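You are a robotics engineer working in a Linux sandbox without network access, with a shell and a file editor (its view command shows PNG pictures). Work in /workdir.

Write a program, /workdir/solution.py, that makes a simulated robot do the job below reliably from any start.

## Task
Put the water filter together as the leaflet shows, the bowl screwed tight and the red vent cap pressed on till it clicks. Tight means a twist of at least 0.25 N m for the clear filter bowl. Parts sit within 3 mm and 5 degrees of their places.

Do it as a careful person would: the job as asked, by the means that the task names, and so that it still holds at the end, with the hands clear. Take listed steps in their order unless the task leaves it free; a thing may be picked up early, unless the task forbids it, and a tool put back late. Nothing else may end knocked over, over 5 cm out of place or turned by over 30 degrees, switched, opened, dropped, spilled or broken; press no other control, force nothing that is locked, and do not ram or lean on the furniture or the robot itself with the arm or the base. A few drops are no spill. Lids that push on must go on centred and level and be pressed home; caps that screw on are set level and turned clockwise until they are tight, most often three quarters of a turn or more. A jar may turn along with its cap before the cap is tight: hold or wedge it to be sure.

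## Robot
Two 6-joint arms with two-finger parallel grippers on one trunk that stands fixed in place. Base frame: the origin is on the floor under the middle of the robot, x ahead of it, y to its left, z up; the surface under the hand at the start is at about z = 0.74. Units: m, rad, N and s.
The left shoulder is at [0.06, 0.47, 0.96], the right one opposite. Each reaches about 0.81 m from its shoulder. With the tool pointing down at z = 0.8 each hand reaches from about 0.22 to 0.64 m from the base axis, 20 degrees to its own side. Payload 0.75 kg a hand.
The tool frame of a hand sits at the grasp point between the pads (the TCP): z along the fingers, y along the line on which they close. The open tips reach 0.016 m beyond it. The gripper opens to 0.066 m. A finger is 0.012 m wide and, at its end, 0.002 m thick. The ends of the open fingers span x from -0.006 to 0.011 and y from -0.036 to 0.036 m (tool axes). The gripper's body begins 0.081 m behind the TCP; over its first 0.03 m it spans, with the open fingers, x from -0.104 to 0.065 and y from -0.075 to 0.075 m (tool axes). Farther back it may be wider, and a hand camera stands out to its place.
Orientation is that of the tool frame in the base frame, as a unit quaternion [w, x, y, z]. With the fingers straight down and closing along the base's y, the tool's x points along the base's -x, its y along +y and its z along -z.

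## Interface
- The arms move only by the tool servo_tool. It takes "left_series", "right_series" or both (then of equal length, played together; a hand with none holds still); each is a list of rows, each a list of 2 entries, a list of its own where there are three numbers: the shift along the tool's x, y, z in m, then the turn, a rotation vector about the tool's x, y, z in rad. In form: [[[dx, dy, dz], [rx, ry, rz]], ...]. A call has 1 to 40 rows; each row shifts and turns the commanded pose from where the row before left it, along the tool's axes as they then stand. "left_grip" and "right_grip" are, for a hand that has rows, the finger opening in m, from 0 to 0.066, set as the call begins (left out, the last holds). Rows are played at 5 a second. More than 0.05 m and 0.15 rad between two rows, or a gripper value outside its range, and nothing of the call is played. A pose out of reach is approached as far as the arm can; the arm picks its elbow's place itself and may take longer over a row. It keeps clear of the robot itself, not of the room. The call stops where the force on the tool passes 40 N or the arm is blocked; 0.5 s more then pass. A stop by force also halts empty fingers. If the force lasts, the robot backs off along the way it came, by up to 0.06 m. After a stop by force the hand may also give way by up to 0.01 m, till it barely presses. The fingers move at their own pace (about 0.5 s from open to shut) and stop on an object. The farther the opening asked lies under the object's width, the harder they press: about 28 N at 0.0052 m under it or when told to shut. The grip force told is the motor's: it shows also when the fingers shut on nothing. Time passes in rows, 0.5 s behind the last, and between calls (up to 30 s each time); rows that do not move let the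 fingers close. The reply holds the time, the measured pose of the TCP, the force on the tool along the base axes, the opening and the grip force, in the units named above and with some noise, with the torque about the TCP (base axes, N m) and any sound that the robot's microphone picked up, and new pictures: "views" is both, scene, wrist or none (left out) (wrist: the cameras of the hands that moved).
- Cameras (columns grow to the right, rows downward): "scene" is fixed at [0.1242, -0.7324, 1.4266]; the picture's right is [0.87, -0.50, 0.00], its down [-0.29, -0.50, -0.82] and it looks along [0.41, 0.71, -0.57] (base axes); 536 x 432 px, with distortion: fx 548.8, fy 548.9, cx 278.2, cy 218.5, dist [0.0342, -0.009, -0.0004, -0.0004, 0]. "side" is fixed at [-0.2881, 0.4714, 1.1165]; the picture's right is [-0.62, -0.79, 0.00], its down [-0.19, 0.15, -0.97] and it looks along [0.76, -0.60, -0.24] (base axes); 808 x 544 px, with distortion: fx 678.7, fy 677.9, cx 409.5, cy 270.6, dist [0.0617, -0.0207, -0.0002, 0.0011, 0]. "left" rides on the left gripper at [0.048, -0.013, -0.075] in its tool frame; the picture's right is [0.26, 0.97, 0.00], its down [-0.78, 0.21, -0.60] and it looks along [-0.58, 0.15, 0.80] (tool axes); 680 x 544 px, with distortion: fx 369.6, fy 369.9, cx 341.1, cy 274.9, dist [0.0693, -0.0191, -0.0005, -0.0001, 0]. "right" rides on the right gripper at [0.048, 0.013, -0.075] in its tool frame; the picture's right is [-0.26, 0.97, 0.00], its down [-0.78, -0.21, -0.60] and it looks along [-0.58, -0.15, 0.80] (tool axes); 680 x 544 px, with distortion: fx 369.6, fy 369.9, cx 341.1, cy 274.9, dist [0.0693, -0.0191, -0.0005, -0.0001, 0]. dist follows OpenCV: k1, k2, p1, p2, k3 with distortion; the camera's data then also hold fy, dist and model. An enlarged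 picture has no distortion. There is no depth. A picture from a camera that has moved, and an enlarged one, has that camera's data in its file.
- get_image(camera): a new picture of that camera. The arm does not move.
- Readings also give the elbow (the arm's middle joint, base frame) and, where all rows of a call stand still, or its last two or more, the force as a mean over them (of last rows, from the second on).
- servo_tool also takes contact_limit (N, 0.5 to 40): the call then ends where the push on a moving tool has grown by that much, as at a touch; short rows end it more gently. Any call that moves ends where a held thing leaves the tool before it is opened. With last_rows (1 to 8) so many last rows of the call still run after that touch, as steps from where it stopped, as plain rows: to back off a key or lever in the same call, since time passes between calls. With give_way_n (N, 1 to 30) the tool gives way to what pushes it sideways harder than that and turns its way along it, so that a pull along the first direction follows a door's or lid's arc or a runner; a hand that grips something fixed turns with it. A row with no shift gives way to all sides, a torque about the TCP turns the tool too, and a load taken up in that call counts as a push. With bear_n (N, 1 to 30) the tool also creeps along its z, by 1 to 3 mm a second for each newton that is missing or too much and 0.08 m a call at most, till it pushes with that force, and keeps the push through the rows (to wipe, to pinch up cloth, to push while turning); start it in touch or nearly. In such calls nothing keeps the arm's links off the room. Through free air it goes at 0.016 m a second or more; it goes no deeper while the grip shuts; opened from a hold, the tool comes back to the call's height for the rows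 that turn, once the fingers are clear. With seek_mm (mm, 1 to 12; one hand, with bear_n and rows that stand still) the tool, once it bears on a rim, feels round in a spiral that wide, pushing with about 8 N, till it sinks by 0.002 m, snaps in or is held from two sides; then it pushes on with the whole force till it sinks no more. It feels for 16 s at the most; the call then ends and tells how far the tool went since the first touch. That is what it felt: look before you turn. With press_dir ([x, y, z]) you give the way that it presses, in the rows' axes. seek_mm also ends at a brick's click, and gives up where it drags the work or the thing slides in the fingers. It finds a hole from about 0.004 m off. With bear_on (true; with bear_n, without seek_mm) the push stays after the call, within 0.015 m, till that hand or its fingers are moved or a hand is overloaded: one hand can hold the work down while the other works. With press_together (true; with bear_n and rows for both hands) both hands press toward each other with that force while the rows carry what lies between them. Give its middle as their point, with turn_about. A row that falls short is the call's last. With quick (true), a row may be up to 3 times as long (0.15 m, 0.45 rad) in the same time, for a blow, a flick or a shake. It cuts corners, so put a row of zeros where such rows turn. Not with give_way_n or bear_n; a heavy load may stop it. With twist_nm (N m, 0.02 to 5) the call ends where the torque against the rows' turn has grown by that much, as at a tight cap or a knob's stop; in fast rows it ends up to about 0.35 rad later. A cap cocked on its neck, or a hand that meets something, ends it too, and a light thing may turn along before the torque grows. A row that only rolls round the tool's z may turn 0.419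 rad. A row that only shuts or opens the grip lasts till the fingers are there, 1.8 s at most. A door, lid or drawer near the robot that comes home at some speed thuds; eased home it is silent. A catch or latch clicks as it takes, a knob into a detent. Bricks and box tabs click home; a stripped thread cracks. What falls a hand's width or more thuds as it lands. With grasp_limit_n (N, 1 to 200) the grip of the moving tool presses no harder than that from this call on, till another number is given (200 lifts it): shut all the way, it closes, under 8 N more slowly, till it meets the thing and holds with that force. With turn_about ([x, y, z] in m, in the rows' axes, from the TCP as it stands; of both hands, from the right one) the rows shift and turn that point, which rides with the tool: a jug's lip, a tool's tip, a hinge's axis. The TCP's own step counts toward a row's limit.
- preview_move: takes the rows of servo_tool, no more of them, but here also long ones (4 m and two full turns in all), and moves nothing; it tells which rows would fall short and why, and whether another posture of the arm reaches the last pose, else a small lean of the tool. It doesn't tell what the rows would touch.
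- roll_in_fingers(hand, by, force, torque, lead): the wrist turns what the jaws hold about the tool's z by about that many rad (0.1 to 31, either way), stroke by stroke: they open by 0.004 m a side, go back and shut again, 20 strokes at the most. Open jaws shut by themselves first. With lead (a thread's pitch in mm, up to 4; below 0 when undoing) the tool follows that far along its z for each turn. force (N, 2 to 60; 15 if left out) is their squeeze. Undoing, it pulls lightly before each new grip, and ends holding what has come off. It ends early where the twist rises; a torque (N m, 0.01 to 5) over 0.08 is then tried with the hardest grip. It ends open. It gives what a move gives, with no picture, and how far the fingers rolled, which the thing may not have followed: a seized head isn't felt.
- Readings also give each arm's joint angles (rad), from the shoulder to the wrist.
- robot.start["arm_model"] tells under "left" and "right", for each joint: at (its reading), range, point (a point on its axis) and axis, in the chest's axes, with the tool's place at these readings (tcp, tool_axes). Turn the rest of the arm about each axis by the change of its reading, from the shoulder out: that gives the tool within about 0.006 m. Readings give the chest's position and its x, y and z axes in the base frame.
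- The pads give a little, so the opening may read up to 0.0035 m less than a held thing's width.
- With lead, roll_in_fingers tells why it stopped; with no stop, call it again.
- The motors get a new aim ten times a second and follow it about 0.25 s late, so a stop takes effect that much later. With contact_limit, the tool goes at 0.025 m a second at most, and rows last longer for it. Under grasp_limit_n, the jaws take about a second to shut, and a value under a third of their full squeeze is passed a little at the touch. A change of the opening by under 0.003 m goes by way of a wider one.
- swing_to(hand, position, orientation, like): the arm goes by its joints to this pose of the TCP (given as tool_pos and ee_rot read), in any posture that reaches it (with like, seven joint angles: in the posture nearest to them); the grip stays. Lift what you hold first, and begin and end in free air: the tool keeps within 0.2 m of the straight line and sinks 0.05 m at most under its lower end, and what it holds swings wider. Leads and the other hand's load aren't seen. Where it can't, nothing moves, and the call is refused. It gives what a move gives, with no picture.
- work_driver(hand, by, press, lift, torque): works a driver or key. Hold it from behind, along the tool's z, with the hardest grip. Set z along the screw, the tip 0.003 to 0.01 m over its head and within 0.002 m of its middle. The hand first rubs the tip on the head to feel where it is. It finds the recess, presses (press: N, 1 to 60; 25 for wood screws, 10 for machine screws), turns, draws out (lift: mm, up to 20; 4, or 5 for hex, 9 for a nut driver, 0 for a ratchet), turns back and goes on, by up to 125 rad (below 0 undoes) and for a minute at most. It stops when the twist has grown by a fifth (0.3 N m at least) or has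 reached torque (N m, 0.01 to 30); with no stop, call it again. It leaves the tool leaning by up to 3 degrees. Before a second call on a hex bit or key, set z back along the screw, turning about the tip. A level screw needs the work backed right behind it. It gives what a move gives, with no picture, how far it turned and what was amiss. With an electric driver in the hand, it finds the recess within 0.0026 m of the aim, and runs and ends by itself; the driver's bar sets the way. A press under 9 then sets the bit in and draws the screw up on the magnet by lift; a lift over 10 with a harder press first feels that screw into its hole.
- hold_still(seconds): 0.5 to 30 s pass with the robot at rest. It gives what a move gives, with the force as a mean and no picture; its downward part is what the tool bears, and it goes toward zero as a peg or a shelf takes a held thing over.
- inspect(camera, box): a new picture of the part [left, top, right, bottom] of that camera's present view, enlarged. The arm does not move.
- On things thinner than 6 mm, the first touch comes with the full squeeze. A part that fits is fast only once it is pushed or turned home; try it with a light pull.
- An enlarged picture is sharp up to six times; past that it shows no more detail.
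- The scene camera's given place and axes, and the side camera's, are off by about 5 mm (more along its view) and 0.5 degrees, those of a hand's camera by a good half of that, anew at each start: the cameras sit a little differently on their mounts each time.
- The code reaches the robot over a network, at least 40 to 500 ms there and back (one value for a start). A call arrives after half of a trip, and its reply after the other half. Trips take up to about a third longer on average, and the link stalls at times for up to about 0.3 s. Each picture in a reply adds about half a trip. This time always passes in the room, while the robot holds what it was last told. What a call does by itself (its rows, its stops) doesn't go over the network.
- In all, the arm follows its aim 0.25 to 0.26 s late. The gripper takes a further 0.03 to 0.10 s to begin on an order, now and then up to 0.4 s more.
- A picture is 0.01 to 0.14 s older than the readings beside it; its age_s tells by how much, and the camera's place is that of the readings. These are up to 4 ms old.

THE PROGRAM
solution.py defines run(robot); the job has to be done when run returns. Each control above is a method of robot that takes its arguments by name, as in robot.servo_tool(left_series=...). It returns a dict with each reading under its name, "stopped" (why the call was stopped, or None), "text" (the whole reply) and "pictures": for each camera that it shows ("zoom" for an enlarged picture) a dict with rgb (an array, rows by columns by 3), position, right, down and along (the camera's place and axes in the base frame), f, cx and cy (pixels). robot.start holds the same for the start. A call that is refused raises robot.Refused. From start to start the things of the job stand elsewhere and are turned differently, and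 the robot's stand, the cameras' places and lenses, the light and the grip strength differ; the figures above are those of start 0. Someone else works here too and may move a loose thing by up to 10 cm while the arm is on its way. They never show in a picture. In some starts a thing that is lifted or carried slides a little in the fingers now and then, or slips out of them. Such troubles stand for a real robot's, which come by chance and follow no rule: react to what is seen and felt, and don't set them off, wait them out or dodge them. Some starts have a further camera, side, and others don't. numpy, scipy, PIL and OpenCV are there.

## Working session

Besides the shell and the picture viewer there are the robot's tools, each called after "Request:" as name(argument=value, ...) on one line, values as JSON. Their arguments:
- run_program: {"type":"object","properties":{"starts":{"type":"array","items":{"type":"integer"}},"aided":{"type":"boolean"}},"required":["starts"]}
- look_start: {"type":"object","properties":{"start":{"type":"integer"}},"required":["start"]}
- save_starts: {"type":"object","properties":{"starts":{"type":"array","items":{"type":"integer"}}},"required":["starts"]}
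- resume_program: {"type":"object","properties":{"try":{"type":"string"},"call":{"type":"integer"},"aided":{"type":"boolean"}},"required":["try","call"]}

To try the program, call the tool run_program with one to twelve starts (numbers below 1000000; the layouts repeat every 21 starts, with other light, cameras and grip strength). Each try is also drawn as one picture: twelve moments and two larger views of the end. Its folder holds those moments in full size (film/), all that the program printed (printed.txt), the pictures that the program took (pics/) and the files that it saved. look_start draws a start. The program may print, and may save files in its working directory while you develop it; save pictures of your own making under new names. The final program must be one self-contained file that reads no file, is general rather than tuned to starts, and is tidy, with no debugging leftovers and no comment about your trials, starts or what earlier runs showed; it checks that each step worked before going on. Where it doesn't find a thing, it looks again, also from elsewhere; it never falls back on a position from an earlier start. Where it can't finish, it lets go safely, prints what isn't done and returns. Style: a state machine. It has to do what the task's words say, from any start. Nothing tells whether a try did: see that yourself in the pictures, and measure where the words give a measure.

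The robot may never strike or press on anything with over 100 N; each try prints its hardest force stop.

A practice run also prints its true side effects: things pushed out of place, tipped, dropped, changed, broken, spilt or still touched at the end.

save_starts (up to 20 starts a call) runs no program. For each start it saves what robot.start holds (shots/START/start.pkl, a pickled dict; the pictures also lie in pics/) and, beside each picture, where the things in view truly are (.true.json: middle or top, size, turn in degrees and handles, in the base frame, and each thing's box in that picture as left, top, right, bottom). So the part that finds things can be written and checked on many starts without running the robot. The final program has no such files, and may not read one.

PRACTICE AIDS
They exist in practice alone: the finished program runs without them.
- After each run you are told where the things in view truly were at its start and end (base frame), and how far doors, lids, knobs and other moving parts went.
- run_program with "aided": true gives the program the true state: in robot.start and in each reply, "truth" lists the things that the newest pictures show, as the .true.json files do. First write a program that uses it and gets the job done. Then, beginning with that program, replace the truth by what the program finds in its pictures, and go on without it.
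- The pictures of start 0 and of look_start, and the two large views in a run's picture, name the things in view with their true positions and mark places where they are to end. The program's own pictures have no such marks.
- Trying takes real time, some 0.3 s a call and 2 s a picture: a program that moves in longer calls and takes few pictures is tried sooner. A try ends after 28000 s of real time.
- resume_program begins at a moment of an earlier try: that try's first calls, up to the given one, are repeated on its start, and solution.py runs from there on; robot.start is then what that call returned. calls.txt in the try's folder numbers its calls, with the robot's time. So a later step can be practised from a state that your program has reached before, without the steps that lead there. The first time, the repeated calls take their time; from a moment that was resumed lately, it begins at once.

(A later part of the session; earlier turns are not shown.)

```bash
cd /workdir; cat src/2_vision.py src/3_scene.py
```

```text
# ---------------------------------------------------------------- pictures

TABLE_TINT = np.array([0.07, -0.13])
WORK_AREA = (0.22, 0.80, -0.56, 0.56)


def sample(image, pixels):
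    grid = np.ascontiguousarray(pixels.reshape(len(pixels), -1, 2), np.float32)
    values = cv2.remap(image, grid, None, cv2.INTER_LINEAR, borderMode=cv2.BORDER_REPLICATE)
    return values.reshape(pixels.shape[:-1] + image.shape[2:])


def table_grid(step, area=WORK_AREA):
    x, y = np.meshgrid(np.arange(area[0], area[1], step), np.arange(area[2], area[3], step), indexing="ij")
    return np.column_stack([x.ravel(), y.ravel(), np.full(x.size, TABLE_Z)])


class View:
    """A picture with its camera, and the camera's colour cast taken out."""

    def __init__(self, camera, picture, joints=None, cast=None):
        self.camera, self.joints = camera, joints
        self.rgb = np.asarray(picture["rgb"], np.float32)
        self.size = np.array(self.rgb.shape[1::-1])
        u, _, vt = np.linalg.svd(np.column_stack([picture[key] for key in ("right", "down", "along")]))
        self.read_pose = pose(u @ vt, picture["position"])
        self.focal = np.array([picture["f"], picture.get("fy", picture["f"])], float)
        self.centre = np.array([picture["cx"], picture["cy"]], float)
        self.dist = np.asarray(picture.get("dist", np.zeros(5)), float)
        self.white = max(float(np.percentile(self.rgb[::4, ::4].max(2), 80)), 60.0)
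        self.maps = {}
        self.cast = np.zeros(2)
        self.cast = self.table_cast() if cast is None else cast

    def table_cast(self):
        pixels = self.pixels(apply(inverse(self.read_pose), table_grid(0.01, (0.28, 0.58, -0.4, 0.4))))
        colours = sample(self.rgb, pixels)[self.contains(pixels)]
        colours = colours[colours.max(1) > 0.55 * self.white]
        if len(colours) < 50:
            return np.zeros(2)
        return np.clip(np.median(np.column_stack(self.tint(colours)), axis=0) - TABLE_TINT, -0.12, 0.12)

    def pixels(self, points):
        """Project points that are given in the camera's frame."""
        depth = np.maximum(points[..., 2], 0.005)
        x, y = points[..., 0] / depth, points[..., 1] / depth
        k1, k2, p1, p2, k3 = self.dist
        r2 = np.minimum(x * x + y * y, 2.0)
        scale = 1 + r2 * (k1 + r2 * (k2 + r2 * k3))
        u = x * scale + 2 * p1 * x * y + p2 * (r2 + 2 * x * x)
        v = y * scale + p1 * (r2 + 2 * y * y) + 2 * p2 * x * y
        return np.stack([u, v], -1) * self.focal + self.centre

    def contains(self, pixels, margin=0.0):
        return ((pixels >= margin) & (pixels <= self.size - 1 - margin)).all(-1)

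    def tint(self, rgb):
        """Red and blue against green, as logarithms."""
        logs = np.log(np.maximum(rgb, 0.0) + 6.0)
        return logs[..., 0] - logs[..., 1] - self.cast[0], logs[..., 2] - logs[..., 1] - self.cast[1]

    def likeness(self, colour, rgb):
        red, blue = self.tint(rgb)
        light = rgb.max(-1) / self.white
        if colour == "blue":
            return ramp(blue - 0.5 * red, 0.17, 0.31)
        if colour == "yellow":
            return ramp(-blue, 0.35, 0.6) * ramp(red, -0.05, 0.1) * ramp(-red, -0.7, -0.5)
        if colour == "green":
            return ramp(-red - np.maximum(blue, 0), 0.1, 0.25) * ramp(-blue, -0.1, 0.0)
        if colour == "red":
            return ramp(red, 0.36, 0.58) * ramp(blue, -0.7, -0.5)
        if colour == "table":
            return ramp(-np.hypot(red - TABLE_TINT[0], blue - TABLE_TINT[1]), -0.095, -0.05)
        grey = ramp(-np.hypot(red, blue), -0.45, -0.3)
        if colour == "black":
            return ramp(-light, -0.42, -0.3) * grey
        return ramp(light, 0.35, 0.5) * grey

    def colour_map(self, colour):
        if colour not in self.maps:
            smooth = cv2.GaussianBlur(self.rgb, (0, 0), 2.0 if colour == "table" else 0.6)
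            self.maps[colour] = self.likeness(colour, smooth).astype(np.float32)
        return self.maps[colour]


@dataclass
class Outline:
    """Samples along the visible outline of a piece, with outward normals and the width of printed stripes."""
    colour: str
    points: np.ndarray
    pixels: np.ndarray
    normals: np.ndarray
    stripe: float


def hull(points):
    """The convex outline of points in a camera's frame: their order, and their directions."""
    flat = points[:, :2] / np.maximum(points[:, 2:], 0.005)
    order = cv2.convexHull((flat * 1000).astype(np.float32), returnPoints=False)[:, 0]
    return order, flat[order]


def depth_within(polygon, flat):
    edge = np.roll(polygon, -1, 0) - polygon
    length = np.linalg.norm(edge, axis=1)
    real = length > 1e-6
    inward = np.column_stack([-edge[real, 1], edge[real, 0]]) / length[real, None]
    return (flat @ inward.T - (polygon[real] * inward).sum(1)).min(1)


def trace_piece(view, piece, placed):
    order, flat = hull(apply(placed, piece.points))
    order, flat = np.append(order, order[0]), np.vstack([flat, flat[:1]])
    along = np.append(0, np.cumsum(np.linalg.norm(np.diff(flat, axis=0), axis=1))) * view.focal[0]
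    count = int(np.clip(along[-1] / 4.0, 30, 300))
    at = (np.arange(count) + 0.5) * along[-1] / count
    index = np.searchsorted(along, at) - 1
    share = (at - along[index]) / (along[index + 1] - along[index])
    step = piece.points[order[index + 1]] - piece.points[order[index]]
    points = piece.points[order[index]] + share[:, None] * step
    pixels = view.pixels(apply(placed, points))
    tangent = view.pixels(apply(placed, points + 0.01 * step)) - pixels
    tangent /= np.linalg.norm(tangent, axis=1, keepdims=True) + 1e-12
    return points, pixels, tangent[:, ::-1] * ([-1, 1] if piece.hole else [1, -1])


def trace(view, pieces, placed, others=(), masks=()):
    """The visible outlines of pieces. Others are (piece, pose) pairs that may hide them; masks always do."""
    around = [(piece, placed) for piece in pieces] + list(others)
    hulls = [hull(apply(frame, piece.points))[1] for piece, frame in around]
    outlines = []
    for piece in pieces:
        if piece.colour is None or apply(placed, piece.points)[:, 2].min() < 0.01:
            continue
        points, pixels, normals = trace_piece(view, piece, placed)
        seen = apply(placed, points)
        flat = seen[:, :2] / seen[:, 2:]
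        keep = view.contains(pixels, 5)
        for mask in masks:
            keep &= depth_within(mask, flat) * view.focal[0] < -3
        for (other, frame), polygon in zip(around, hulls):
            own = other in pieces
            if other is piece or not keep.any():
                continue
            inside = depth_within(polygon, flat) * view.focal[0]
            if other.hole:
                if piece.hole and own:
                    keep &= inside > 0
            elif other.colour == piece.colour and not (own and piece.hole):
                keep &= inside < -2
            elif other.planes is not None and (own or other.colour != "glass") and (inside > 0).any():
                back = inverse(frame)
                keep &= ~other.hides(back[:3, 3], apply(back, seen))
        if keep.sum() >= 3:
            stripe = 2 * MM * view.focal[0] / seen[:, 2].mean() if piece.colour in ("yellow", "green") else 0.0
            outlines.append(Outline(piece.colour, points[keep], pixels[keep], normals[keep], stripe))
    return outlines


def find_edges(view, outline, reach):
    """For each sample, how far along its normal the colour ends, and how clearly."""
    step = max(0.5, reach / 16)
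    stripe = int(outline.stripe / step / 2)
    span = int(reach / step) + int(np.ceil(4.0 / step)) + 2 * stripe + 1
    offsets = np.arange(-span, span + 1) * step
    normals = outline.normals[:, None, None]
    grid = (outline.pixels[:, None, None] + offsets[:, None, None] * normals
            + np.array([-1.3, 0, 1.3])[:, None] * normals[..., ::-1] * [1, -1])
    kernel = cv2.getGaussianKernel(9, max(0.7 / step, 0.6))
    profile = cv2.sepFilter2D(sample(view.rgb, grid).mean(2), -1, kernel, np.ones(1), borderType=cv2.BORDER_REPLICATE)
    slope = np.linalg.norm(np.gradient(profile, axis=1), axis=2) / step
    gap = max(round(2.5 / step), 1)
    if outline.colour == "glass":
        red, blue = view.tint(profile)
        quality = ramp(np.roll(blue - red, gap, 1) - np.roll(blue - red, -gap, 1), 0.005, 0.04) * slope / (slope + 2)
        quality *= 1 - np.roll(view.likeness("blue", profile), gap, 1)
    elif outline.colour == "steel":
        quality = slope / (slope + 8)
    else:
        like = maximum_filter1d(view.likeness(outline.colour, profile), 2 * stripe + 1, axis=1)
        beyond = np.roll(like, -gap - stripe, 1) * (0.4 if outline.colour == "white" else 1.0)
        quality = np.roll(like, gap + stripe, 1) * (1 - beyond) * slope / (slope + 4)
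    quality *= (slope >= np.roll(slope, 1, 1)) & (slope > np.roll(slope, -1, 1)) & (np.abs(offsets) <= reach)
    best = (quality * np.exp(-0.7 * (offsets / reach) ** 2)).argmax(1).clip(1, len(offsets) - 2)
    rows = np.arange(len(best))
    before, peak, after = (slope[rows, best + k] for k in (-1, 0, 1))
    fraction = 0.5 * (before - after) / np.minimum(before - 2 * peak + after, -1e-6)
    weight = quality[rows, best]
    return offsets[best] + step * fraction.clip(-0.5, 0.5), np.where(weight > 0.2, weight, 0.0)


def best_shift(view, outlines, reach):
    """The shift in the picture that lays the outlines best round their colours."""
    steps = np.linspace(-reach, reach, 2 * int(min(reach / 1.5, 25)) + 1)
    shifts = np.stack(np.meshgrid(steps, steps), -1).reshape(-1, 1, 2)
    gap = max(steps[1] - steps[0], 2.0)
    score = -0.5 * np.linalg.norm(shifts[:, 0], axis=1) / reach
    for outline in outlines:
        if outline.colour not in ("white", "glass", "steel"):
            image = view.colour_map(outline.colour)
            inner = sample(image, outline.pixels - gap * outline.normals + shifts)
            outer = sample(image, outline.pixels + gap * outline.normals + shifts)
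            score += (inner * (1 - outer)).sum(1)
    return shifts[score.argmax(), 0]


@dataclass
class Fit:
    change: np.ndarray
    covariance: np.ndarray
    support: float
    count: int
    surprise: float


def slopes(function, at):
    value = function(at)
    return value, np.stack([(function(at + 1e-6 * e) - value) / 1e-6 for e in np.eye(len(at))], -1)


def fit_outline(view, outlines_at, placed, prior):
    """Refine a body's pose in the camera's frame. The change and its prior are in the body's frame."""
    change = np.zeros(6)
    outlines = outlines_at(placed)
    if sum(len(o.points) for o in outlines) < 12:
        return None
    points = np.concatenate([o.points for o in outlines])
    _, motion = slopes(lambda c: view.pixels(apply(placed @ nudge(c), points)), change)
    mean = motion.mean(0)
    spread = np.sqrt(np.trace(mean @ prior @ mean.T))
    if spread > 2.5:
        shift = best_shift(view, outlines, min(3 * spread + 3, 150))
        change = prior @ mean.T @ np.linalg.solve(mean @ prior @ mean.T + np.eye(2), shift)
    widest = np.sqrt(np.einsum("nij,jk,nik->n", motion, prior, motion).max())
    size = np.ptp(np.concatenate([o.pixels for o in outlines]), axis=0).max()
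    first = np.clip(min(2.5 * widest, 0.15 * size), 3, 30)
    information = np.linalg.inv(prior)
    for reach in np.append(np.geomspace(first, 2.5, 3 + int(first / 5)), 2.5):
        outlines = outlines_at(placed @ nudge(change))
        if not outlines:
            return None
        points, pixels, normals = (np.concatenate([getattr(o, key) for o in outlines])
                                   for key in ("points", "pixels", "normals"))
        offset, weight = np.concatenate([find_edges(view, o, reach) for o in outlines], axis=1)
        edges = pixels + offset[:, None] * normals
        miss, jacobian = slopes(lambda c: ((view.pixels(apply(placed @ nudge(c), points)) - edges) * normals).sum(1), change)
        step = np.zeros(6)
        for scale in np.geomspace(reach, max(reach / 3, 1.0), 6):
            trust = weight / (1 + ((miss + jacobian @ step) / scale) ** 2) ** 2 / scale ** 2
            total = jacobian.T @ (jacobian * trust[:, None]) + information
            step = -np.linalg.solve(total, jacobian.T @ (trust * miss) + information @ change)
        change = change + step
    good = (weight > 0) & (np.abs(miss + jacobian @ step) < 1.3)
    plain = np.concatenate([np.full(len(o.points), o.colour not in ("glass", "steel")) for o in outlines])
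    counted = good | plain if plain.sum() >= 12 else np.ones(len(good), bool)
    return Fit(change, np.linalg.inv(total), good.sum() / counted.sum(), int(good.sum()),
               float(np.sqrt(change @ information @ change)))


# ---------------------------------------------------------------- what is where

ON_TABLE = np.array([0.001, 0.001, 1e-4, 0.008, 0.008, 0.0001])
IN_HAND = np.array([0.04, 0.04, 1e-4, 0.001, 0.001, 0.001])
ON_HEAD = np.array([0.003, 0.003, 1e-4, 0.0003, 0.0003, 0.0004])
FIT_NOISE = np.array([0.002, 0.002, 0.002, 0.00015, 0.00015, 0.00015])
SIZE_DOUBT = {"ring": 0.04, "cap": 0.02}
CAMERA_SHAKE = np.array([0.0008, 0.0008, 0.0008, 0.0002, 0.0002, 0.0002])


class Scene:
    """One Gaussian estimate of the things' poses and of the errors of the arms and cameras.

    Each block of six numbers is a small rotation and shift, or six joint offsets.
    """

    def __init__(self, arms):
        self.arms = arms
        sigmas = {}
        for hand in HANDS:
            sigmas[hand, "base"] = [0.010] * 3 + [0.006] * 3
            sigmas[hand, "joints"] = [0.012] * 3 + [0.03] * 3
            sigmas[hand, "mount"] = [0.015] * 3 + [0.003] * 3
            sigmas[hand, "fingers"] = [0.004] * 3 + [0.002, 0.002, 0.003]
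        for camera in ("scene", "side"):
            sigmas[camera, "mount"] = [0.007] * 3 + [0.004, 0.004, 0.008]
        for name in SHAPES:
            sigmas[name] = ON_TABLE
        sigmas["shake"] = CAMERA_SHAKE
        self.blocks = {key: np.arange(6 * i, 6 * i + 6) for i, key in enumerate(sigmas)}
        self.state = np.zeros(6 * len(sigmas))
        self.covariance = np.diag(np.concatenate(list(sigmas.values())) ** 2)
        self.anchors = {}
        self.shaken_view = None

    def put(self, name, frame, sigma, parent=None):
        """Start a thing's estimate afresh: in the room, on another thing or in a hand."""
        self.anchors[name] = parent, frame
        self.reset(name, sigma)

    def reset(self, key, sigma):
        index = self.blocks[key]
        self.state[index] = 0.0
        self.covariance[index, :] = self.covariance[:, index] = 0.0
        self.covariance[index, index] = np.square(sigma)

    def copy(self):
        other = copy.copy(self)
        other.state, other.covariance, other.anchors = self.state.copy(), self.covariance.copy(), dict(self.anchors)
        return other

    def forget(self, name):
        self.anchors.pop(name, None)

    def loosen(self, key, sigma):
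        index = self.blocks[key]
        self.covariance[index, index] += np.square(sigma)

    def parent(self, name):
        return self.anchors[name][0]

    def local(self, name):
        return self.anchors[name][1] @ nudge(self.state[self.blocks[name]])

    def arm_error(self, hand, joints, state):
        error = about(np.array([0.5, 0.0, 0.8]), turn(state[self.blocks[hand, "base"]][:3]))
        error[:3, 3] += state[self.blocks[hand, "base"]][3:]
        _, points, axes = self.arms[hand].chain(joints)
        for point, axis, offset in zip(points, axes, state[self.blocks[hand, "joints"]]):
            error = error @ about(point, turn(axis * offset))
        return error

    def camera_pose(self, view, state=None):
        state = self.state if state is None else state
        mounted = view.read_pose @ nudge(state[self.blocks[view.camera, "mount"]]) @ nudge(state[self.blocks["shake"]])
        if view.camera in HANDS:
            return self.arm_error(view.camera, view.joints, state) @ mounted
        return mounted

    def tool_error(self, hand, state):
        camera = self.arms[hand].camera
        return (camera @ nudge(state[self.blocks[hand, "mount"]]) @ inverse(camera)
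                @ nudge(state[self.blocks[hand, "fingers"]]))

    def pose_of(self, name, state=None):
        """The true pose of a thing, or of a hand's tool."""
        state = self.state if state is None else state
        if name in HANDS:
            arm = self.arms[name]
            return self.arm_error(name, arm.joints, state) @ arm.tool @ self.tool_error(name, state)
        parent, frame = self.anchors[name]
        frame = frame @ nudge(state[self.blocks[name]])
        return frame if parent is None else self.pose_of(parent, state) @ frame

    def tool_at(self, hand, joints):
        return self.arm_error(hand, joints, self.state) @ self.arms[hand].chain(joints)[0] @ self.tool_error(hand, self.state)

    def reading_for(self, hand, goal, near):
        """The joint angles that read so when the tool is truly at the goal, or None."""
        joints = near
        tool_error = inverse(self.tool_error(hand, self.state))
        for _ in range(3):
            joints = self.arms[hand].solve(inverse(self.arm_error(hand, joints, self.state)) @ goal @ tool_error, near)
        return joints

    def relative(self, view, name, state):
        """The pose of a thing in the frame of the camera that took the view."""
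        hand = view.camera
        if hand in HANDS and (name == hand or (name not in HANDS and self.parent(name) == hand)):
            tool = inverse(self.arms[hand].camera) @ nudge(state[self.blocks[hand, "fingers"]])
            return tool if name == hand else tool @ self.anchors[name][1] @ nudge(state[self.blocks[name]])
        return inverse(self.camera_pose(view, state)) @ self.pose_of(name, state)

    def involved(self, view, name):
        owners = {view.camera, "shake"}
        while name is not None:
            owners.add(name)
            name = None if name in HANDS else self.parent(name)
        return np.concatenate([index for key, index in self.blocks.items() if key in owners or key[0] in owners])

    def finger_masks(self, view):
        if view.camera not in HANDS:
            return []
        tool = self.relative(view, view.camera, self.state)
        gap = self.arms[view.camera].opening
        return [hull(apply(tool, finger(side, gap, True)))[1] for side in (-1, 1)]

    def surroundings(self, view, name):
        bodies = {other: SHAPES[other].pieces for other in self.anchors if other != name}
        bodies.update({hand: hand_pieces(hand, round(self.arms[hand].opening / MM)) for hand in HANDS if hand != view.camera})
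        others = []
        for other, pieces in bodies.items():
            frame = self.relative(view, other, self.state)
            others += [(piece, frame) for piece in pieces if apply(frame, piece.points)[:, 2].min() > 0.005]
        return others

    def measure(self, view, name, pieces=None):
        """Fit a thing's outline in a view. Returns the fit, and what accept() needs, or None."""
        if view is not self.shaken_view:
            self.reset("shake", CAMERA_SHAKE)
            self.shaken_view = view
        index = self.involved(view, name)
        placed = self.relative(view, name, self.state)
        back = inverse(placed)

        def moved(values):
            state = self.state.copy()
            state[index] = values
            step = back @ self.relative(view, name, state)
            skew = (step - step.T) / 2
            return np.array([skew[2, 1], skew[0, 2], skew[1, 0], *step[:3, 3]])

        pieces = pieces or (BOWL_ON_HEAD if (name, self.parent(name)) == ("bowl", "head") else SHAPES[name].pieces)
        others, masks = [], []
        if name not in HANDS:
            others, masks = self.surroundings(view, name), self.finger_masks(view)
        if not trace(view, pieces, placed, others, masks):
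            return None
        link = slopes(moved, self.state[index])[1]
        prior = link @ self.covariance[np.ix_(index, index)] @ link.T + np.diag(FIT_NOISE ** 2)
        if name not in HANDS and self.parent(name) in HANDS:
            depth = SIZE_DOUBT.get(name, 0.01) * back[:3, 3]
            prior[3:, 3:] += np.outer(depth, depth)
        fit = fit_outline(view, lambda frame: trace(view, pieces, frame, others, masks), placed, prior)
        return fit and (fit, self.covariance[:, index] @ link.T @ np.linalg.inv(prior), prior)

    def accept(self, fit, gain, prior):
        self.state += gain @ fit.change
        self.covariance -= gain @ (prior - fit.covariance) @ gain.T
        self.covariance = (self.covariance + self.covariance.T) / 2

    def observe(self, view, name, pieces=None, surprise=5.5):
        """Take in a view of a thing, if its outline is there as expected."""
        result = self.measure(view, name, pieces)
        support = 0.35 if name in HANDS else 0.45 if name == "cap" else 0.55
        if result and result[0].support >= support and result[0].count >= 14 and result[0].surprise < surprise:
            self.accept(*result)
            return True
        return False

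    def track(self, view, name, slack):
        """Take in a view of a thing that may have moved by about the slack since it was last seen."""
        if self.observe(view, name, surprise=3.5):
            return True
        before = self.covariance.copy()
        self.loosen(name, slack)
        if self.observe(view, name):
            return True
        self.covariance = before
        return False

    def observe_fingers(self, view):
        tips = [Piece(finger(side, self.arms[view.camera].opening, False), "black") for side in (-1, 1)]
        return self.observe(view, view.camera, tips)


def probe_points(name, places, eye):
    """For a thing stood at each place: points that show its colour, and points just clear of it."""
    shape = SHAPES[name]
    toward = (eye - places) * [1, 1, 0]
    toward /= np.linalg.norm(toward, axis=1, keepdims=True) + 1e-9
    r, h = shape.radius / MM, shape.height / MM

    def arc(radius, height, first, last, count):
        return [(radius * np.cos(a), radius * np.sin(a), height) for a in np.linspace(first, last, count) * DEG]

    if name == "head":
        inner = arc(33, 26, 0, 330, 12) + arc(33, 8, -60, 60, 3) + arc(20, 48, -90, 90, 5)
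        outer = arc(80, 0, -75, 75, 6) + arc(75, 30, 90, 270, 8)
    elif name == "ring":
        inner = arc(27.6, 4, 0, 340, 18)
        outer = arc(39, 0, -75, 75, 6) + arc(39, 8, 105, 255, 6) + arc(12, 4, 0, 300, 6)
    elif name == "bowl":
        inner = arc(29.5, 7, -70, 70, 9)
        outer = arc(38, 0, -90, 90, 7) + arc(29, 32, -50, 50, 5)
    else:
        inner = arc(0.7 * r, 0.2 * h, -90, 90, 5) + arc(0.7 * r, 0.85 * h, 0, 300, 6)
        outer = arc(r + 7, 0, -90, 90, 5) + arc(r + 7, h, 90, 270, 5)
    axes = np.stack([toward, np.cross(UP, toward), np.broadcast_to(UP, toward.shape)], 1)
    return [places[:, None] + MM * np.array(points) @ axes for points in (inner, outer)]


def likely_places(scene, view, name):
    """The places on the table where a view most looks like the thing standing upright."""
    image = view.colour_map(SHAPES[name].colour).copy()
    covers = scene.finger_masks(view)
    for other in {"leaflet", "head"} & set(scene.anchors) - {name}:
        if other == "leaflet" or name == "bowl":
            frame = scene.relative(view, other, scene.state)
            covers += [hull(apply(frame, piece.points))[1] for piece in SHAPES[other].pieces]
    for polygon in covers:
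        corners = view.pixels(np.column_stack([polygon, np.ones(len(polygon))]))
        cv2.fillConvexPoly(image, corners.clip(-30000, 30000).astype(np.int32), 0.0)
    camera = scene.camera_pose(view)
    places = table_grid(0.006 if name == "head" else 0.0035)
    places = places[view.contains(view.pixels(apply(inverse(camera), places)))]
    if not len(places):
        return []
    scores = []
    for some in np.array_split(places, len(places) // 10000 + 1):
        inner, outer = (view.pixels(apply(inverse(camera), points)) for points in probe_points(name, some, camera[:3, 3]))
        scores.append((sample(image, inner) * view.contains(inner)).mean(1) - sample(image, outer).mean(1))
    score = np.concatenate(scores)
    found = []
    while len(found) < 4 and score.max() > 0.3:
        found.append((float(score.max()), places[score.argmax()]))
        score[np.linalg.norm(places - found[-1][1], axis=1) < 0.03] = 0.0
    return found


def stands_free(scene, name, place):
    """Whether a thing could stand at a place, given the leaflet and the head."""
    if "leaflet" in scene.anchors:
        x, y, _ = apply(inverse(scene.pose_of("leaflet")), place)
        if x > 0 and abs(y) < LEAFLET_WIDTH / 2:
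            return False
    if name != "head" and "head" in scene.anchors:
        return norm(place - scene.pose_of("head")[:3, 3]) > 0.03 + SHAPES[name].radius
    return True


def find_upright(scene, views, name):
    """Look for a thing anywhere on the table, and take it into the scene if its outline fits."""
    scene.forget(name)
    trials = []
    for view in views:
        for score, place in likely_places(scene, view, name):
            if not stands_free(scene, name, place):
                continue
            for yaw in np.arange(-75, 90, 30) * DEG if name == "head" else [0.0]:
                sigma = np.array([1e-4, 1e-4, 0.25, 0.006, 0.006, 1e-4]) if name == "head" else ON_TABLE * [1, 1, 1, 0.4, 0.4, 1]
                scene.put(name, pose(turn(yaw * UP), place), sigma)
                result = scene.measure(view, name)
                if result and result[0].support > 0.55 and result[0].count >= 14:
                    trials.append((result[0].support + score, view, scene.local(name), sigma))
                scene.forget(name)
    if not trials:
        return False
    _, view, frame, sigma = max(trials, key=lambda trial: trial[0])
    scene.put(name, frame, sigma)
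    result = scene.measure(view, name)
    scene.put(name, frame @ nudge(result[0].change * [0, 0, 1, 1, 1, 0]), sigma * [1, 1, 0.3, 6, 6, 1])
    if not scene.observe(view, name):
        scene.forget(name)
    return name in scene.anchors


def find_leaflet(scene, views):
    """Place the leaflet so that the table's colour ends at its foot and sides, in all views."""
    across = np.linspace(-0.2, 0.2, 15)
    slope = np.array([LEAFLET_LEAN, 0, SHAPES["leaflet"].height])
    face = np.array([share * slope + [0, y, 0] for share in (0.02, 0.05, 0.2, 0.5) for y in across])
    clear = np.array([[x, y, 0] for x in (-0.008, -0.02) for y in across]
                     + [share * slope + [0, y, 0] for share in (0.0, 0.05, 0.1, 0.2) for y in (-0.222, 0.222, -0.235, 0.235)])

    def scores(options):
        cos, sin = np.cos(options[:, 2:]), np.sin(options[:, 2:])
        total = np.zeros(len(options))
        for view in views:
            back = inverse(scene.camera_pose(view))
            light = 1 - view.colour_map("black")
            image = (2 * view.colour_map("table") - 1) * light
            for points, sign in ((face, -1), (clear, 1)):
                x, y, z = points.T
                room = np.stack([options[:, :1] + cos * x - sin * y, options[:, 1:2] + sin * x + cos * y,
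                                 np.broadcast_to(TABLE_Z + z, (len(options), len(z)))], -1)
                pixels = view.pixels(apply(back, room))
                total += sign * (sample(image, pixels) * view.contains(pixels)).mean(1)
        return total

    def lattice(*axes):
        return np.stack(np.meshgrid(*axes), -1).reshape(-1, 3)

    options = lattice(np.arange(0.42, 0.8, 0.015), np.arange(-0.5, 0.51, 0.04), np.arange(-72, 73, 6) * DEG)
    best = options[scores(options).argmax()]
    for size in (1.0, 0.4):
        steps = np.linspace(-size, size, 11)
        options = best + lattice(0.02 * steps, 0.05 * steps, 6 * DEG * steps)
        best = options[scores(options).argmax()]
    scene.put("leaflet", pose(turn(best[2] * UP), [best[0], best[1], TABLE_Z]), ON_TABLE)
```

```bash
cd /workdir; cat src/5_room.py src/6_cell.py
```

```text
# ---------------------------------------------------------------- room to move

def span(x, y, z):
    """The corners of a box, from its ranges in mm."""
    return MM * np.array([[a, b, c] for a in x for b in y for c in z], float)


@lru_cache(maxsize=None)
def hand_pieces(hand, opening_mm):
    """The hand in its tool frame: two fingers, then rails, camera, bracket and body."""
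    camera = -13 if hand == "left" else 13
    boxes = [((-26, 26), (-75, 75), (-104, -77)), ((36, 66), (camera - 16, camera + 16), (-100, -72)),
             ((-106, -58), (-24, 24), (-150, -96)), ((-58, -30), (-14, 14), (-145, -112)),
             ((-34, 34), (-34, 34), (-228, -80))]
    return [Piece(finger(side, opening_mm * MM, True), "black") for side in (-1, 1)] + [Piece(span(*box)) for box in boxes]


@lru_cache(maxsize=None)
def skin(name):
    """Points all over the surface of a thing."""
    def wall(radius, low, high):
        return lathe([(radius, z) for z in np.linspace(low, high, 2 + int((high - low) / 9))], 8 + int(radius / 1.6))

    def grid(x, y, z):
        return MM * np.stack(np.meshgrid(x, y, z), -1).reshape(-1, 3)

    shape = SHAPES[name]
    if name == "leaflet":
        points = grid([0], np.linspace(-210, 210, 22), np.linspace(0, 265, 14))
        return points + points[:, 2:] * [LEAFLET_LEAN / shape.height, 0, 0]
    if name == "head":
        return np.vstack([grid(np.linspace(-37, 37, 13), np.linspace(-50, 50, 17), [14, 29]), wall(25, 38, 53),
                          wall(5, 53, 137), grid([-60, -50, 50, 60], [-11, 0, 11], [5])])
    if name == "bowl":
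        return np.vstack([wall(29.6, 0, 108), wall(16, 108, 108), wall(4, 112, 118)])
    return wall(shape.radius / MM, 0, shape.height / MM)


PLATFORM_EDGE = np.array([[x, y, 0.83] for x in (0.14, 0.19) for y in np.arange(-0.34, 0.35, 0.03)])


def gap_to(pieces, frame, points):
    """A lower bound on the distance from convex pieces at a pose to a set of points."""
    local = apply(inverse(frame), points[np.linalg.norm(points - frame[:3, 3], axis=1) < 0.28])
    if not len(local):
        return 0.05
    return min(float((local @ piece.planes[:, :3].T + piece.planes[:, 3]).max(1).min()) for piece in pieces)


def lowest(pieces, frame):
    return min(float(apply(frame, piece.points)[:, 2].min()) for piece in pieces)


def gap_to_line(first, last, points):
    share = np.clip((points - first) @ (last - first) / norm(last - first) ** 2, 0, 1)
    return float(np.linalg.norm(points - first - share[:, None] * (last - first), axis=1).min())


class Room:
    """What one hand has to keep clear of, with what it may be carrying."""

    def __init__(self, scene, hand, opening, ignore=(), other_arm=True, floor=0.0):
        self.arm = scene.arms[hand]
        self.pieces = list(hand_pieces(hand, round(opening / MM)))
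        clouds = [PLATFORM_EDGE]
        for name in set(scene.anchors) - set(ignore):
            if scene.parent(name) == hand:
                self.pieces.append(Piece(apply(scene.local(name), skin(name))))
            else:
                clouds.append(apply(scene.pose_of(name), skin(name)))
        self.points = np.vstack(clouds)
        self.above_floor = self.points[self.points[:, 2] > floor]
        self.other = next(arm for arm in scene.arms.values() if arm is not self.arm) if other_arm else None

    def clearance(self, tool):
        """How far the hand and forearm stay from things. Fingers and load may come down to the floor."""
        joints = self.arm.chain(self.arm.solve(tool))[1]
        body = self.pieces[2:7]
        gaps = [gap_to(self.pieces[:2] + self.pieces[7:], tool, self.above_floor),
                gap_to(body, tool, self.points), lowest(body, tool) - TABLE_Z,
                gap_to_line(joints[2], joints[3], self.points) - 0.04]
        if self.other:
            other_tool, other_joints, _ = self.other.chain(self.other.joints)
            line = np.vstack([np.linspace(other_joints[2], other_joints[3], 8), np.linspace(other_joints[3], other_tool[:3, 3], 6)])
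            gaps += [gap_to_line(joints[2], joints[3], line) - 0.11, gap_to_line(joints[3], tool[:3, 3], line) - 0.15]
        return min(gaps)


# ---------------------------------------------------------------- choosing a hold

@dataclass
class Hold:
    """How a part is taken: the point of the jaws that lies on its axis and how high up that is (mm),
    the leans to choose from (degrees), and the opening before and during the hold."""
    pad: tuple
    height: float
    leans: tuple
    opening: float
    width: float


ANY_LEAN = (30, 35, 25, 40, 45, 50, 20, 15)
HOLDS = {
    "ring": Hold((6.5, 27.6, 15.5), 0, (45, 50, 40), 0.018, 0.003),
    "yellow": Hold((3.0, 0, 4.0), 28, ANY_LEAN, WIDE_OPEN, 0.042),
    "green": Hold((3.0, 0, 4.0), 19, ANY_LEAN, WIDE_OPEN, 0.042),
    "bowl": Hold((3.0, 0, 4.0), 48, (35, 40, 45, 30, 50, 25), WIDE_OPEN, 0.0575),
    "cap": Hold((4.0, 0, 11.0), 11, ANY_LEAN, 0.04, 0.017),
}

# Heights of a part's foot over the head's base: at home, and where it passes the top of the assembly.
SEATS = {"ring": BLOCK_TOP, "yellow": NECK_TOP, "green": NECK_TOP + 48 * MM, "bowl": 38.5 * MM, "cap": 146.9 * MM}
ENTRIES = {"ring": TUBE_TOP, "yellow": TUBE_TOP, "green": TUBE_TOP, "bowl": TUBE_TOP, "cap": 157 * MM}
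THREAD_START, THREAD_PITCH = 47 * MM, 3 * MM
THREAD_LENGTH = 2 * np.pi * (THREAD_START - SEATS["bowl"]) / THREAD_PITCH
TIP_CLEARANCE = 3.0 * MM


def holding(name, foot, azimuth, lean, side):
    """The tool's pose when it holds a part that stands upright with its foot at a point."""
    hold = HOLDS[name]
    rotation = leaning(azimuth, lean)
    pad = rotation @ (MM * np.array(hold.pad) * [1, side, 1])
    below = pad[2] - (finger(1, 0, False) @ rotation[2]).min()
    return pose(rotation, foot + max(hold.height * MM, below + TIP_CLEARANCE) * UP - pad)


def sides_of(name):
    """The ring is taken by its wall, so that it stays round, and may then lie to either side."""
    return (1, -1) if HOLDS[name].pad[1] else (1,)


def backed(tool, distance, steep=False):
    """The tool drawn back along its fingers or, if steep, straight up."""
    return shifted(tool, distance * (UP if steep else -tool[:3, 2]))


def standing_off(name, tool, steep):
    """The pose from which a hand looks at a part before it comes down on it."""
    rise = TABLE_Z + SHAPES[name].height + 0.03 - tool[2, 3]
    return backed(tool, max(rise, 0.045) if steep else max(rise / -tool[2, 2], 0.06), steep)


def strain(arm, tool):
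    """How awkward a pose is for an arm; infinite if it is out of reach."""
    joints = arm.solve(tool)
    stretch = arm.stretch(tool)
    if stretch > 0.985 or arm.margin(joints) < 0.08:
        return np.inf
    return 4 * ramp(stretch, 0.93, 0.985) ** 2 + 3 * ramp(-abs(joints[4]), -0.3, -0.1) + 0.2 * abs(joints[3])


def crowding(clearance):
    return np.inf if clearance < 0.5 * MM else 6 * ramp(-clearance, -0.016, -0.0005) ** 2


def best_azimuth(room, poses_at, place):
    """The cost and azimuth of the easiest way to go through some poses, which depend on the azimuth."""
    reach = place - room.arm.shoulder
    best = np.inf, None
    for offset in sorted(np.arange(-105, 106, 7.5) * DEG, key=abs):
        azimuth = np.arctan2(reach[1], reach[0]) + offset
        poses = poses_at(azimuth)
        cost = 0.6 * abs(offset) + max(strain(room.arm, tool) for tool in poses)
        if cost < best[0]:
            cost += crowding(min(room.clearance(tool) for tool in poses))
            best = min(best, (cost, azimuth), key=lambda option: option[0])
    return best


@dataclass
class Plan:
    """One carry of a part: to the head, or to a spot on the table."""
    cost: float
    name: str
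    hand: str
    lean: float
    side: int
    pick_azimuth: float
    steep: bool
    place_azimuth: float
    spot: np.ndarray = None


NO_PLAN = Plan(np.inf, None, None, 0.0, 0, 0.0, False, 0.0)


def table_option(room, name, foot, lean, side):
    """The cost and azimuth of the easiest way to a part on the table, and whether that way is steep."""
    def option(steep):
        def poses_at(azimuth):
            tool = holding(name, foot, azimuth, lean, side)
            return [tool, backed(tool, 0.015, steep), backed(tool, 0.035, steep), standing_off(name, tool, steep), backed(tool, 0.03, True)]

        cost, azimuth = best_azimuth(room, poses_at, foot)
        return cost + steep, azimuth, steep

    along = option(False)
    return along if along[0] < 2.5 or lean > 41 * DEG else min(along, option(True), key=lambda way: way[0])


def head_option(room, name, head, lean, side):
    def poses_at(azimuth):
        seated = holding(name, head + max(SEATS[name], NECK_TOP * (name == "ring")) * UP, azimuth, lean, side)
        return [seated, backed(seated, 0.04), holding(name, head + (ENTRIES[name] + 0.012) * UP, azimuth, lean, side)]

    return best_azimuth(room, poses_at, head)


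def plan_direct(scene, name, foot):
    """The easiest way for one hand to take a part from a place on the table to the head."""
    plans = []
    head = scene.pose_of("head")[:3, 3]
    for hand in HANDS:
        room = Room(scene, hand, HOLDS[name].opening, [name], other_arm=False)
        floor = head[2] + (TUBE_TOP if name == "ring" else max(SEATS[name], NECK_TOP)) + 3 * MM
        over_head = Room(scene, hand, HOLDS[name].opening, [name], other_arm=False, floor=floor)
        for (rank, lean), side in product(enumerate(np.array(HOLDS[name].leans) * DEG), sides_of(name)):
            place_cost, place_azimuth = head_option(over_head, name, head, lean, side)
            if place_cost < np.inf:
                pick_cost, *pick = table_option(room, name, foot, lean, side)
                plans.append(Plan(0.2 * rank + pick_cost + 1.5 * place_cost, name, hand, lean, side, *pick, place_azimuth))
    return min([NO_PLAN] + plans, key=lambda plan: plan.cost)


def free_spots(scene, name):
    """A few open places on the table that both hands reach, the most open first."""
    places = table_grid(0.02, (0.32, 0.47, -0.2, 0.21))
    others = np.vstack([apply(scene.pose_of(other), skin(other))[::3] for other in scene.anchors if other != name])
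    openness = np.linalg.norm(places[:, None, :2] - others[:, :2], axis=2).min(1) - SHAPES[name].radius
    score = np.minimum(openness, 0.07) - 0.1 * np.linalg.norm(places[:, :2] - [0.39, 0.0], axis=1)
    spots = []
    while len(spots) < 4 and openness[score.argmax()] > 0.025 and score.max() > -1:
        spots.append(places[score.argmax()])
        score[np.linalg.norm(places - spots[-1], axis=1) < 0.07] = -1
    return spots


def table_holds(scene, name):
    """Every way to take a part off the table: the room, lean and side, with the table option for these."""
    foot = scene.pose_of(name)[:3, 3]
    holds = []
    for hand in HANDS:
        room = Room(scene, hand, HOLDS[name].opening, [name], other_arm=False)
        for lean, side in product(np.arange(65 if name == "bowl" else 50, 19, -5) * DEG, sides_of(name)):
            holds.append((room, lean, side, *table_option(room, name, foot, lean, side)))
    return sorted(holds, key=lambda hold: hold[3])


def plan_relay(scene, name):
    """The easiest way to take a part to a free spot on the table, from which it can go on to the head."""
    best = NO_PLAN
    holds = table_holds(scene, name)
    for spot in free_spots(scene, name):
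        onward = plan_direct(scene, name, spot).cost
        for room, lean, side, pick_cost, *pick in holds:
            if onward + pick_cost < best.cost:
                place_cost, place_azimuth, _ = table_option(room, name, spot, lean, side)
                plan = Plan(onward + pick_cost + place_cost, name, room.arm.hand, lean, side, *pick, place_azimuth, spot)
                best = min(best, plan, key=lambda option: option.cost)
    return best


def plan_carry(scene, name):
    """Plan to take a part to the head or, where that is awkward, first to a better spot."""
    direct = plan_direct(scene, name, scene.pose_of(name)[:3, 3])
    relay = plan_relay(scene, name) if direct.cost > 5 else NO_PLAN
    return relay if relay.cost + 3 < direct.cost else direct


def plan_next(scene, to_do):
    """Plan the next part's carry. First move a later part that it would shut in, or that is in its way."""
    name = to_do[0]
    later = [other for other in to_do[1:] if other in scene.anchors]

    def near(first, second):
        return norm((scene.pose_of(first) - scene.pose_of(second))[:2, 3]) < 0.18

    afterward = scene.copy()
    afterward.put(name, pose(None, SEATS[name] * UP), ON_HEAD, "head")
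    for other in later:
        if near(other, "head") and table_holds(afterward, other)[0][3] > table_holds(scene, other)[0][3] + 2.5:
            relay = plan_relay(scene, other)
            if relay.cost < np.inf:
                return relay
    plan = plan_carry(scene, name)
    for other in later:
        if plan.cost > 7 and (near(other, name) or near(other, "head")):
            without = scene.copy()
            without.forget(other)
            if plan_carry(without, name).cost < plan.cost - 3:
                relay = plan_relay(scene, other)
                if relay.cost < plan.cost + 2:
                    return relay
    return plan


def plan_strokes(scene):
    """The longest easy stroke round the bowl on its neck."""
    foot = scene.pose_of("bowl")[:3, 3]
    best = NO_PLAN
    for hand in HANDS:
        room = Room(scene, hand, WIDE_OPEN, PARTS[:4], other_arm=False)
        reach = foot - room.arm.shoulder
        azimuths = np.arctan2(reach[1], reach[0]) + np.arange(40, -41, -5) * DEG
        for lean in np.arange(20, 61, 5) * DEG:
            tools = [holding("bowl", foot, azimuth, lean, 1) for azimuth in azimuths]
            costs = np.array([strain(room.arm, tool) + crowding(room.clearance(tool)) for tool in tools])
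            for first, last in product(range(len(tools)), repeat=2):
                if first < last:
                    cost = (1 + 0.6 * costs[first:last + 1].max() + abs(lean - 35 * DEG)) / (azimuths[first] - azimuths[last])
                    plan = Plan(cost, "bowl", hand, lean, 1, azimuths[first], False, azimuths[last])
                    best = min(best, plan, key=lambda option: option.cost)
    return best


# ---------------------------------------------------------------- looking and moving

class Trouble(Exception):
    """A step did not go as expected."""


class Cell:
    """The robot at its table: it looks, moves, and keeps the scene up to date."""

    def __init__(self, robot):
        self.robot = robot
        self.arms = {hand: Arm(robot, hand) for hand in HANDS}
        self.scene = Scene(self.arms)
        self.casts = {}
        self.first_views = [self.view(camera, picture) for camera, picture in robot.start["pictures"].items()]
        for view in self.first_views:
            if view.camera in HANDS:
                self.scene.observe_fingers(view)

    def view(self, camera, picture):
        arm = self.arms.get(camera)
        view = View(camera, picture, arm and arm.joints, self.casts.get(camera))
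        self.casts[camera] = view.cast
        if arm:
            arm.note_camera(view)
        return view

    def look(self, camera):
        if camera in HANDS:
            reply = self.arms[camera].play([self.arms[camera].command], views="wrist")
        else:
            reply = self.robot.get_image(camera=camera)
        return self.view(camera, reply["pictures"][camera])

    def close_up(self, camera, points):
        """An enlarged view of some points in the room, if they are in the camera's picture."""
        view = copy.copy(next(view for view in self.first_views if view.camera == camera))
        if camera in HANDS:
            view.joints, view.read_pose = self.arms[camera].joints, self.arms[camera].tool @ self.arms[camera].camera
        pixels = view.pixels(apply(inverse(self.scene.camera_pose(view)), points))
        if not view.contains(pixels).all():
            return None
        half = view.size / 2 * np.clip((np.ptp(pixels, axis=0) / view.size).max() + 0.04, 1 / 6, 1)
        middle = np.clip((pixels.min(0) + pixels.max(0)) / 2, half, view.size - half)
        box = [int(edge) for edge in np.concatenate([middle - half, middle + half])]
        closer = View(camera, self.robot.inspect(camera=camera, box=box)["pictures"]["zoom"], view.joints, view.cast)
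        closer.white = view.white
        return closer

    def look_all(self):
        return [self.look(camera) for camera in self.casts]

    def move(self, hand, *goals, step=0.012, **options):
        """Take the tool straight through some true poses."""
        arm = self.arms[hand]
        path = [arm.joints]
        for goal in goals:
            path += path[-1:] + arm.path(path[-1], self.scene.reading_for(hand, goal, path[-1]), step)
        return arm.follow(path[2:], **options)

    def miss(self, hand, goal, point=(0.0, 0.0, 0.0)):
        """How far a point of the tool is from where it should be; height counts half."""
        tool = self.scene.pose_of(hand)
        shift = (apply(tool, np.array(point)) - apply(goal, np.array(point))) * [1, 1, 0.5]
        return max(norm(shift), 0.03 * norm(turn_vector(tool[:3, :3].T @ goal[:3, :3])))

    def settle(self, hand, goal, tolerance, point=(0.0, 0.0, 0.0), tries=5):
        """Take the tool to a true pose in free air. Small corrections need a run-up from above."""
        arm = self.arms[hand]
        if not arm.synced:
            arm.sync()
        for _ in range(tries):
            miss = self.miss(hand, goal, point)
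            if miss < tolerance:
                return
            aim = shifted(goal, arm.bias)
            run_up = [shifted(aim, 7 * MM * UP)] if miss < 4 * MM else []
            if self.move(hand, *run_up, aim, step=np.clip(miss / 5, 0.003, 0.012))["stopped"]:
                raise Trouble("the %s hand was stopped on its way" % hand)
            error = apply(goal, np.array(point)) - apply(self.scene.pose_of(hand), np.array(point))
            arm.bias = np.clip(arm.bias + 0.5 * error, -5 * MM, 5 * MM)
        if self.miss(hand, goal, point) > tolerance + 2 * MM:
            raise Trouble("the %s hand does not come to its place" % hand)

    def routes(self, hand, goal):
        """Lists of poses by way of which the tool might go to a goal, the shortest first."""
        arm = self.arms[hand]
        start = self.scene.pose_of(hand)

        def raised(tool, height, back=0.0):
            inward = unit((arm.shoulder - tool[:3, 3]) * [1, 1, 0])
            tool = shifted(tool, max(height - tool[2, 3], 0.0) * UP + back * inward)
            while arm.stretch(tool) > 0.975:
                tool = shifted(tool, 0.004 * inward)
            return tool

        yield [goal]
        for back in (0.0, 0.06, 0.13):
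            for height in (0.80, 0.85, 0.90, 0.94, 0.99, 1.04):
                first, last = raised(start, height, back), raised(goal, height, back)
                yield [first, goal]
                yield [last, goal]
                yield [first, last, goal]

    def travel(self, hand, goal, opening=None):
        """Take the tool to a true pose by a way that keeps clear of everything."""
        arm = self.arms[hand]
        if not arm.synced:
            arm.sync()
        room = Room(self.scene, hand, max(arm.opening, opening or 0.0))
        ends = [(tool[:3, 3], room.clearance(tool)) for tool in (self.scene.pose_of(hand), goal)]
        best = -np.inf, None
        for route in self.routes(hand, goal):
            path, worst = [arm.joints], 0.0
            for target in route:
                path += arm.path(path[-1], self.scene.reading_for(hand, target, path[-1]), 0.015)
            for joints in path[1:-1]:
                tool = self.scene.tool_at(hand, joints)
                wanted = min([0.025] + [gap - MM + 0.2 * norm(tool[:3, 3] - place) for place, gap in ends])
                worst = min(worst, room.clearance(tool) - wanted, 0.99 - arm.stretch(arm.chain(joints)[0]))
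                if worst < best[0]:
                    break
            best = max(best, (worst, route), key=lambda option: option[0])
            if worst == 0.0:
                break
        if best[0] < -0.02:
            raise Trouble("there is no free way for the %s hand" % hand)
        reply = self.move(hand, *best[1], step=0.03, **({} if opening is None else {hand + "_grip": opening}))
        arm.bias = np.zeros(3)
        if reply["stopped"] or self.miss(hand, goal) > 0.03:
            raise Trouble("the %s hand was stopped on its way" % hand)

    def sweep(self, hand, goals, **options):
        """Take the tool through close true poses without a pause."""
        arm = self.arms[hand]
        path = [arm.joints]
        for goal in goals:
            path.append(self.scene.reading_for(hand, goal, path[-1]))
        return arm.follow(path[1:], **options)

    def park(self, hand):
        """Take a hand out of the way, to where its camera sees the table and, once it is found, the head."""
        side = self.arms[hand].side
        place = np.array([0.33, side * 0.33, 1.0])
        rotation = leaning(-side * 35 * DEG, 10 * DEG)
        if "head" in self.scene.anchors:
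            head = self.scene.pose_of("head")[:3, 3]
            place -= max(0.24 - norm((head - place)[:2]), 0.0) * unit((head - place) * [1, 1, 0])
            rotation = leaning(np.arctan2(*(head - place)[1::-1]), 20 * DEG)
        away = inverse(pose(rotation, place)) @ self.scene.pose_of(hand)
        if norm(away[:3, 3]) > 0.03 or norm(turn_vector(away[:3, :3])) > 5 * DEG:
            self.travel(hand, pose(rotation, place), WIDE_OPEN)
```

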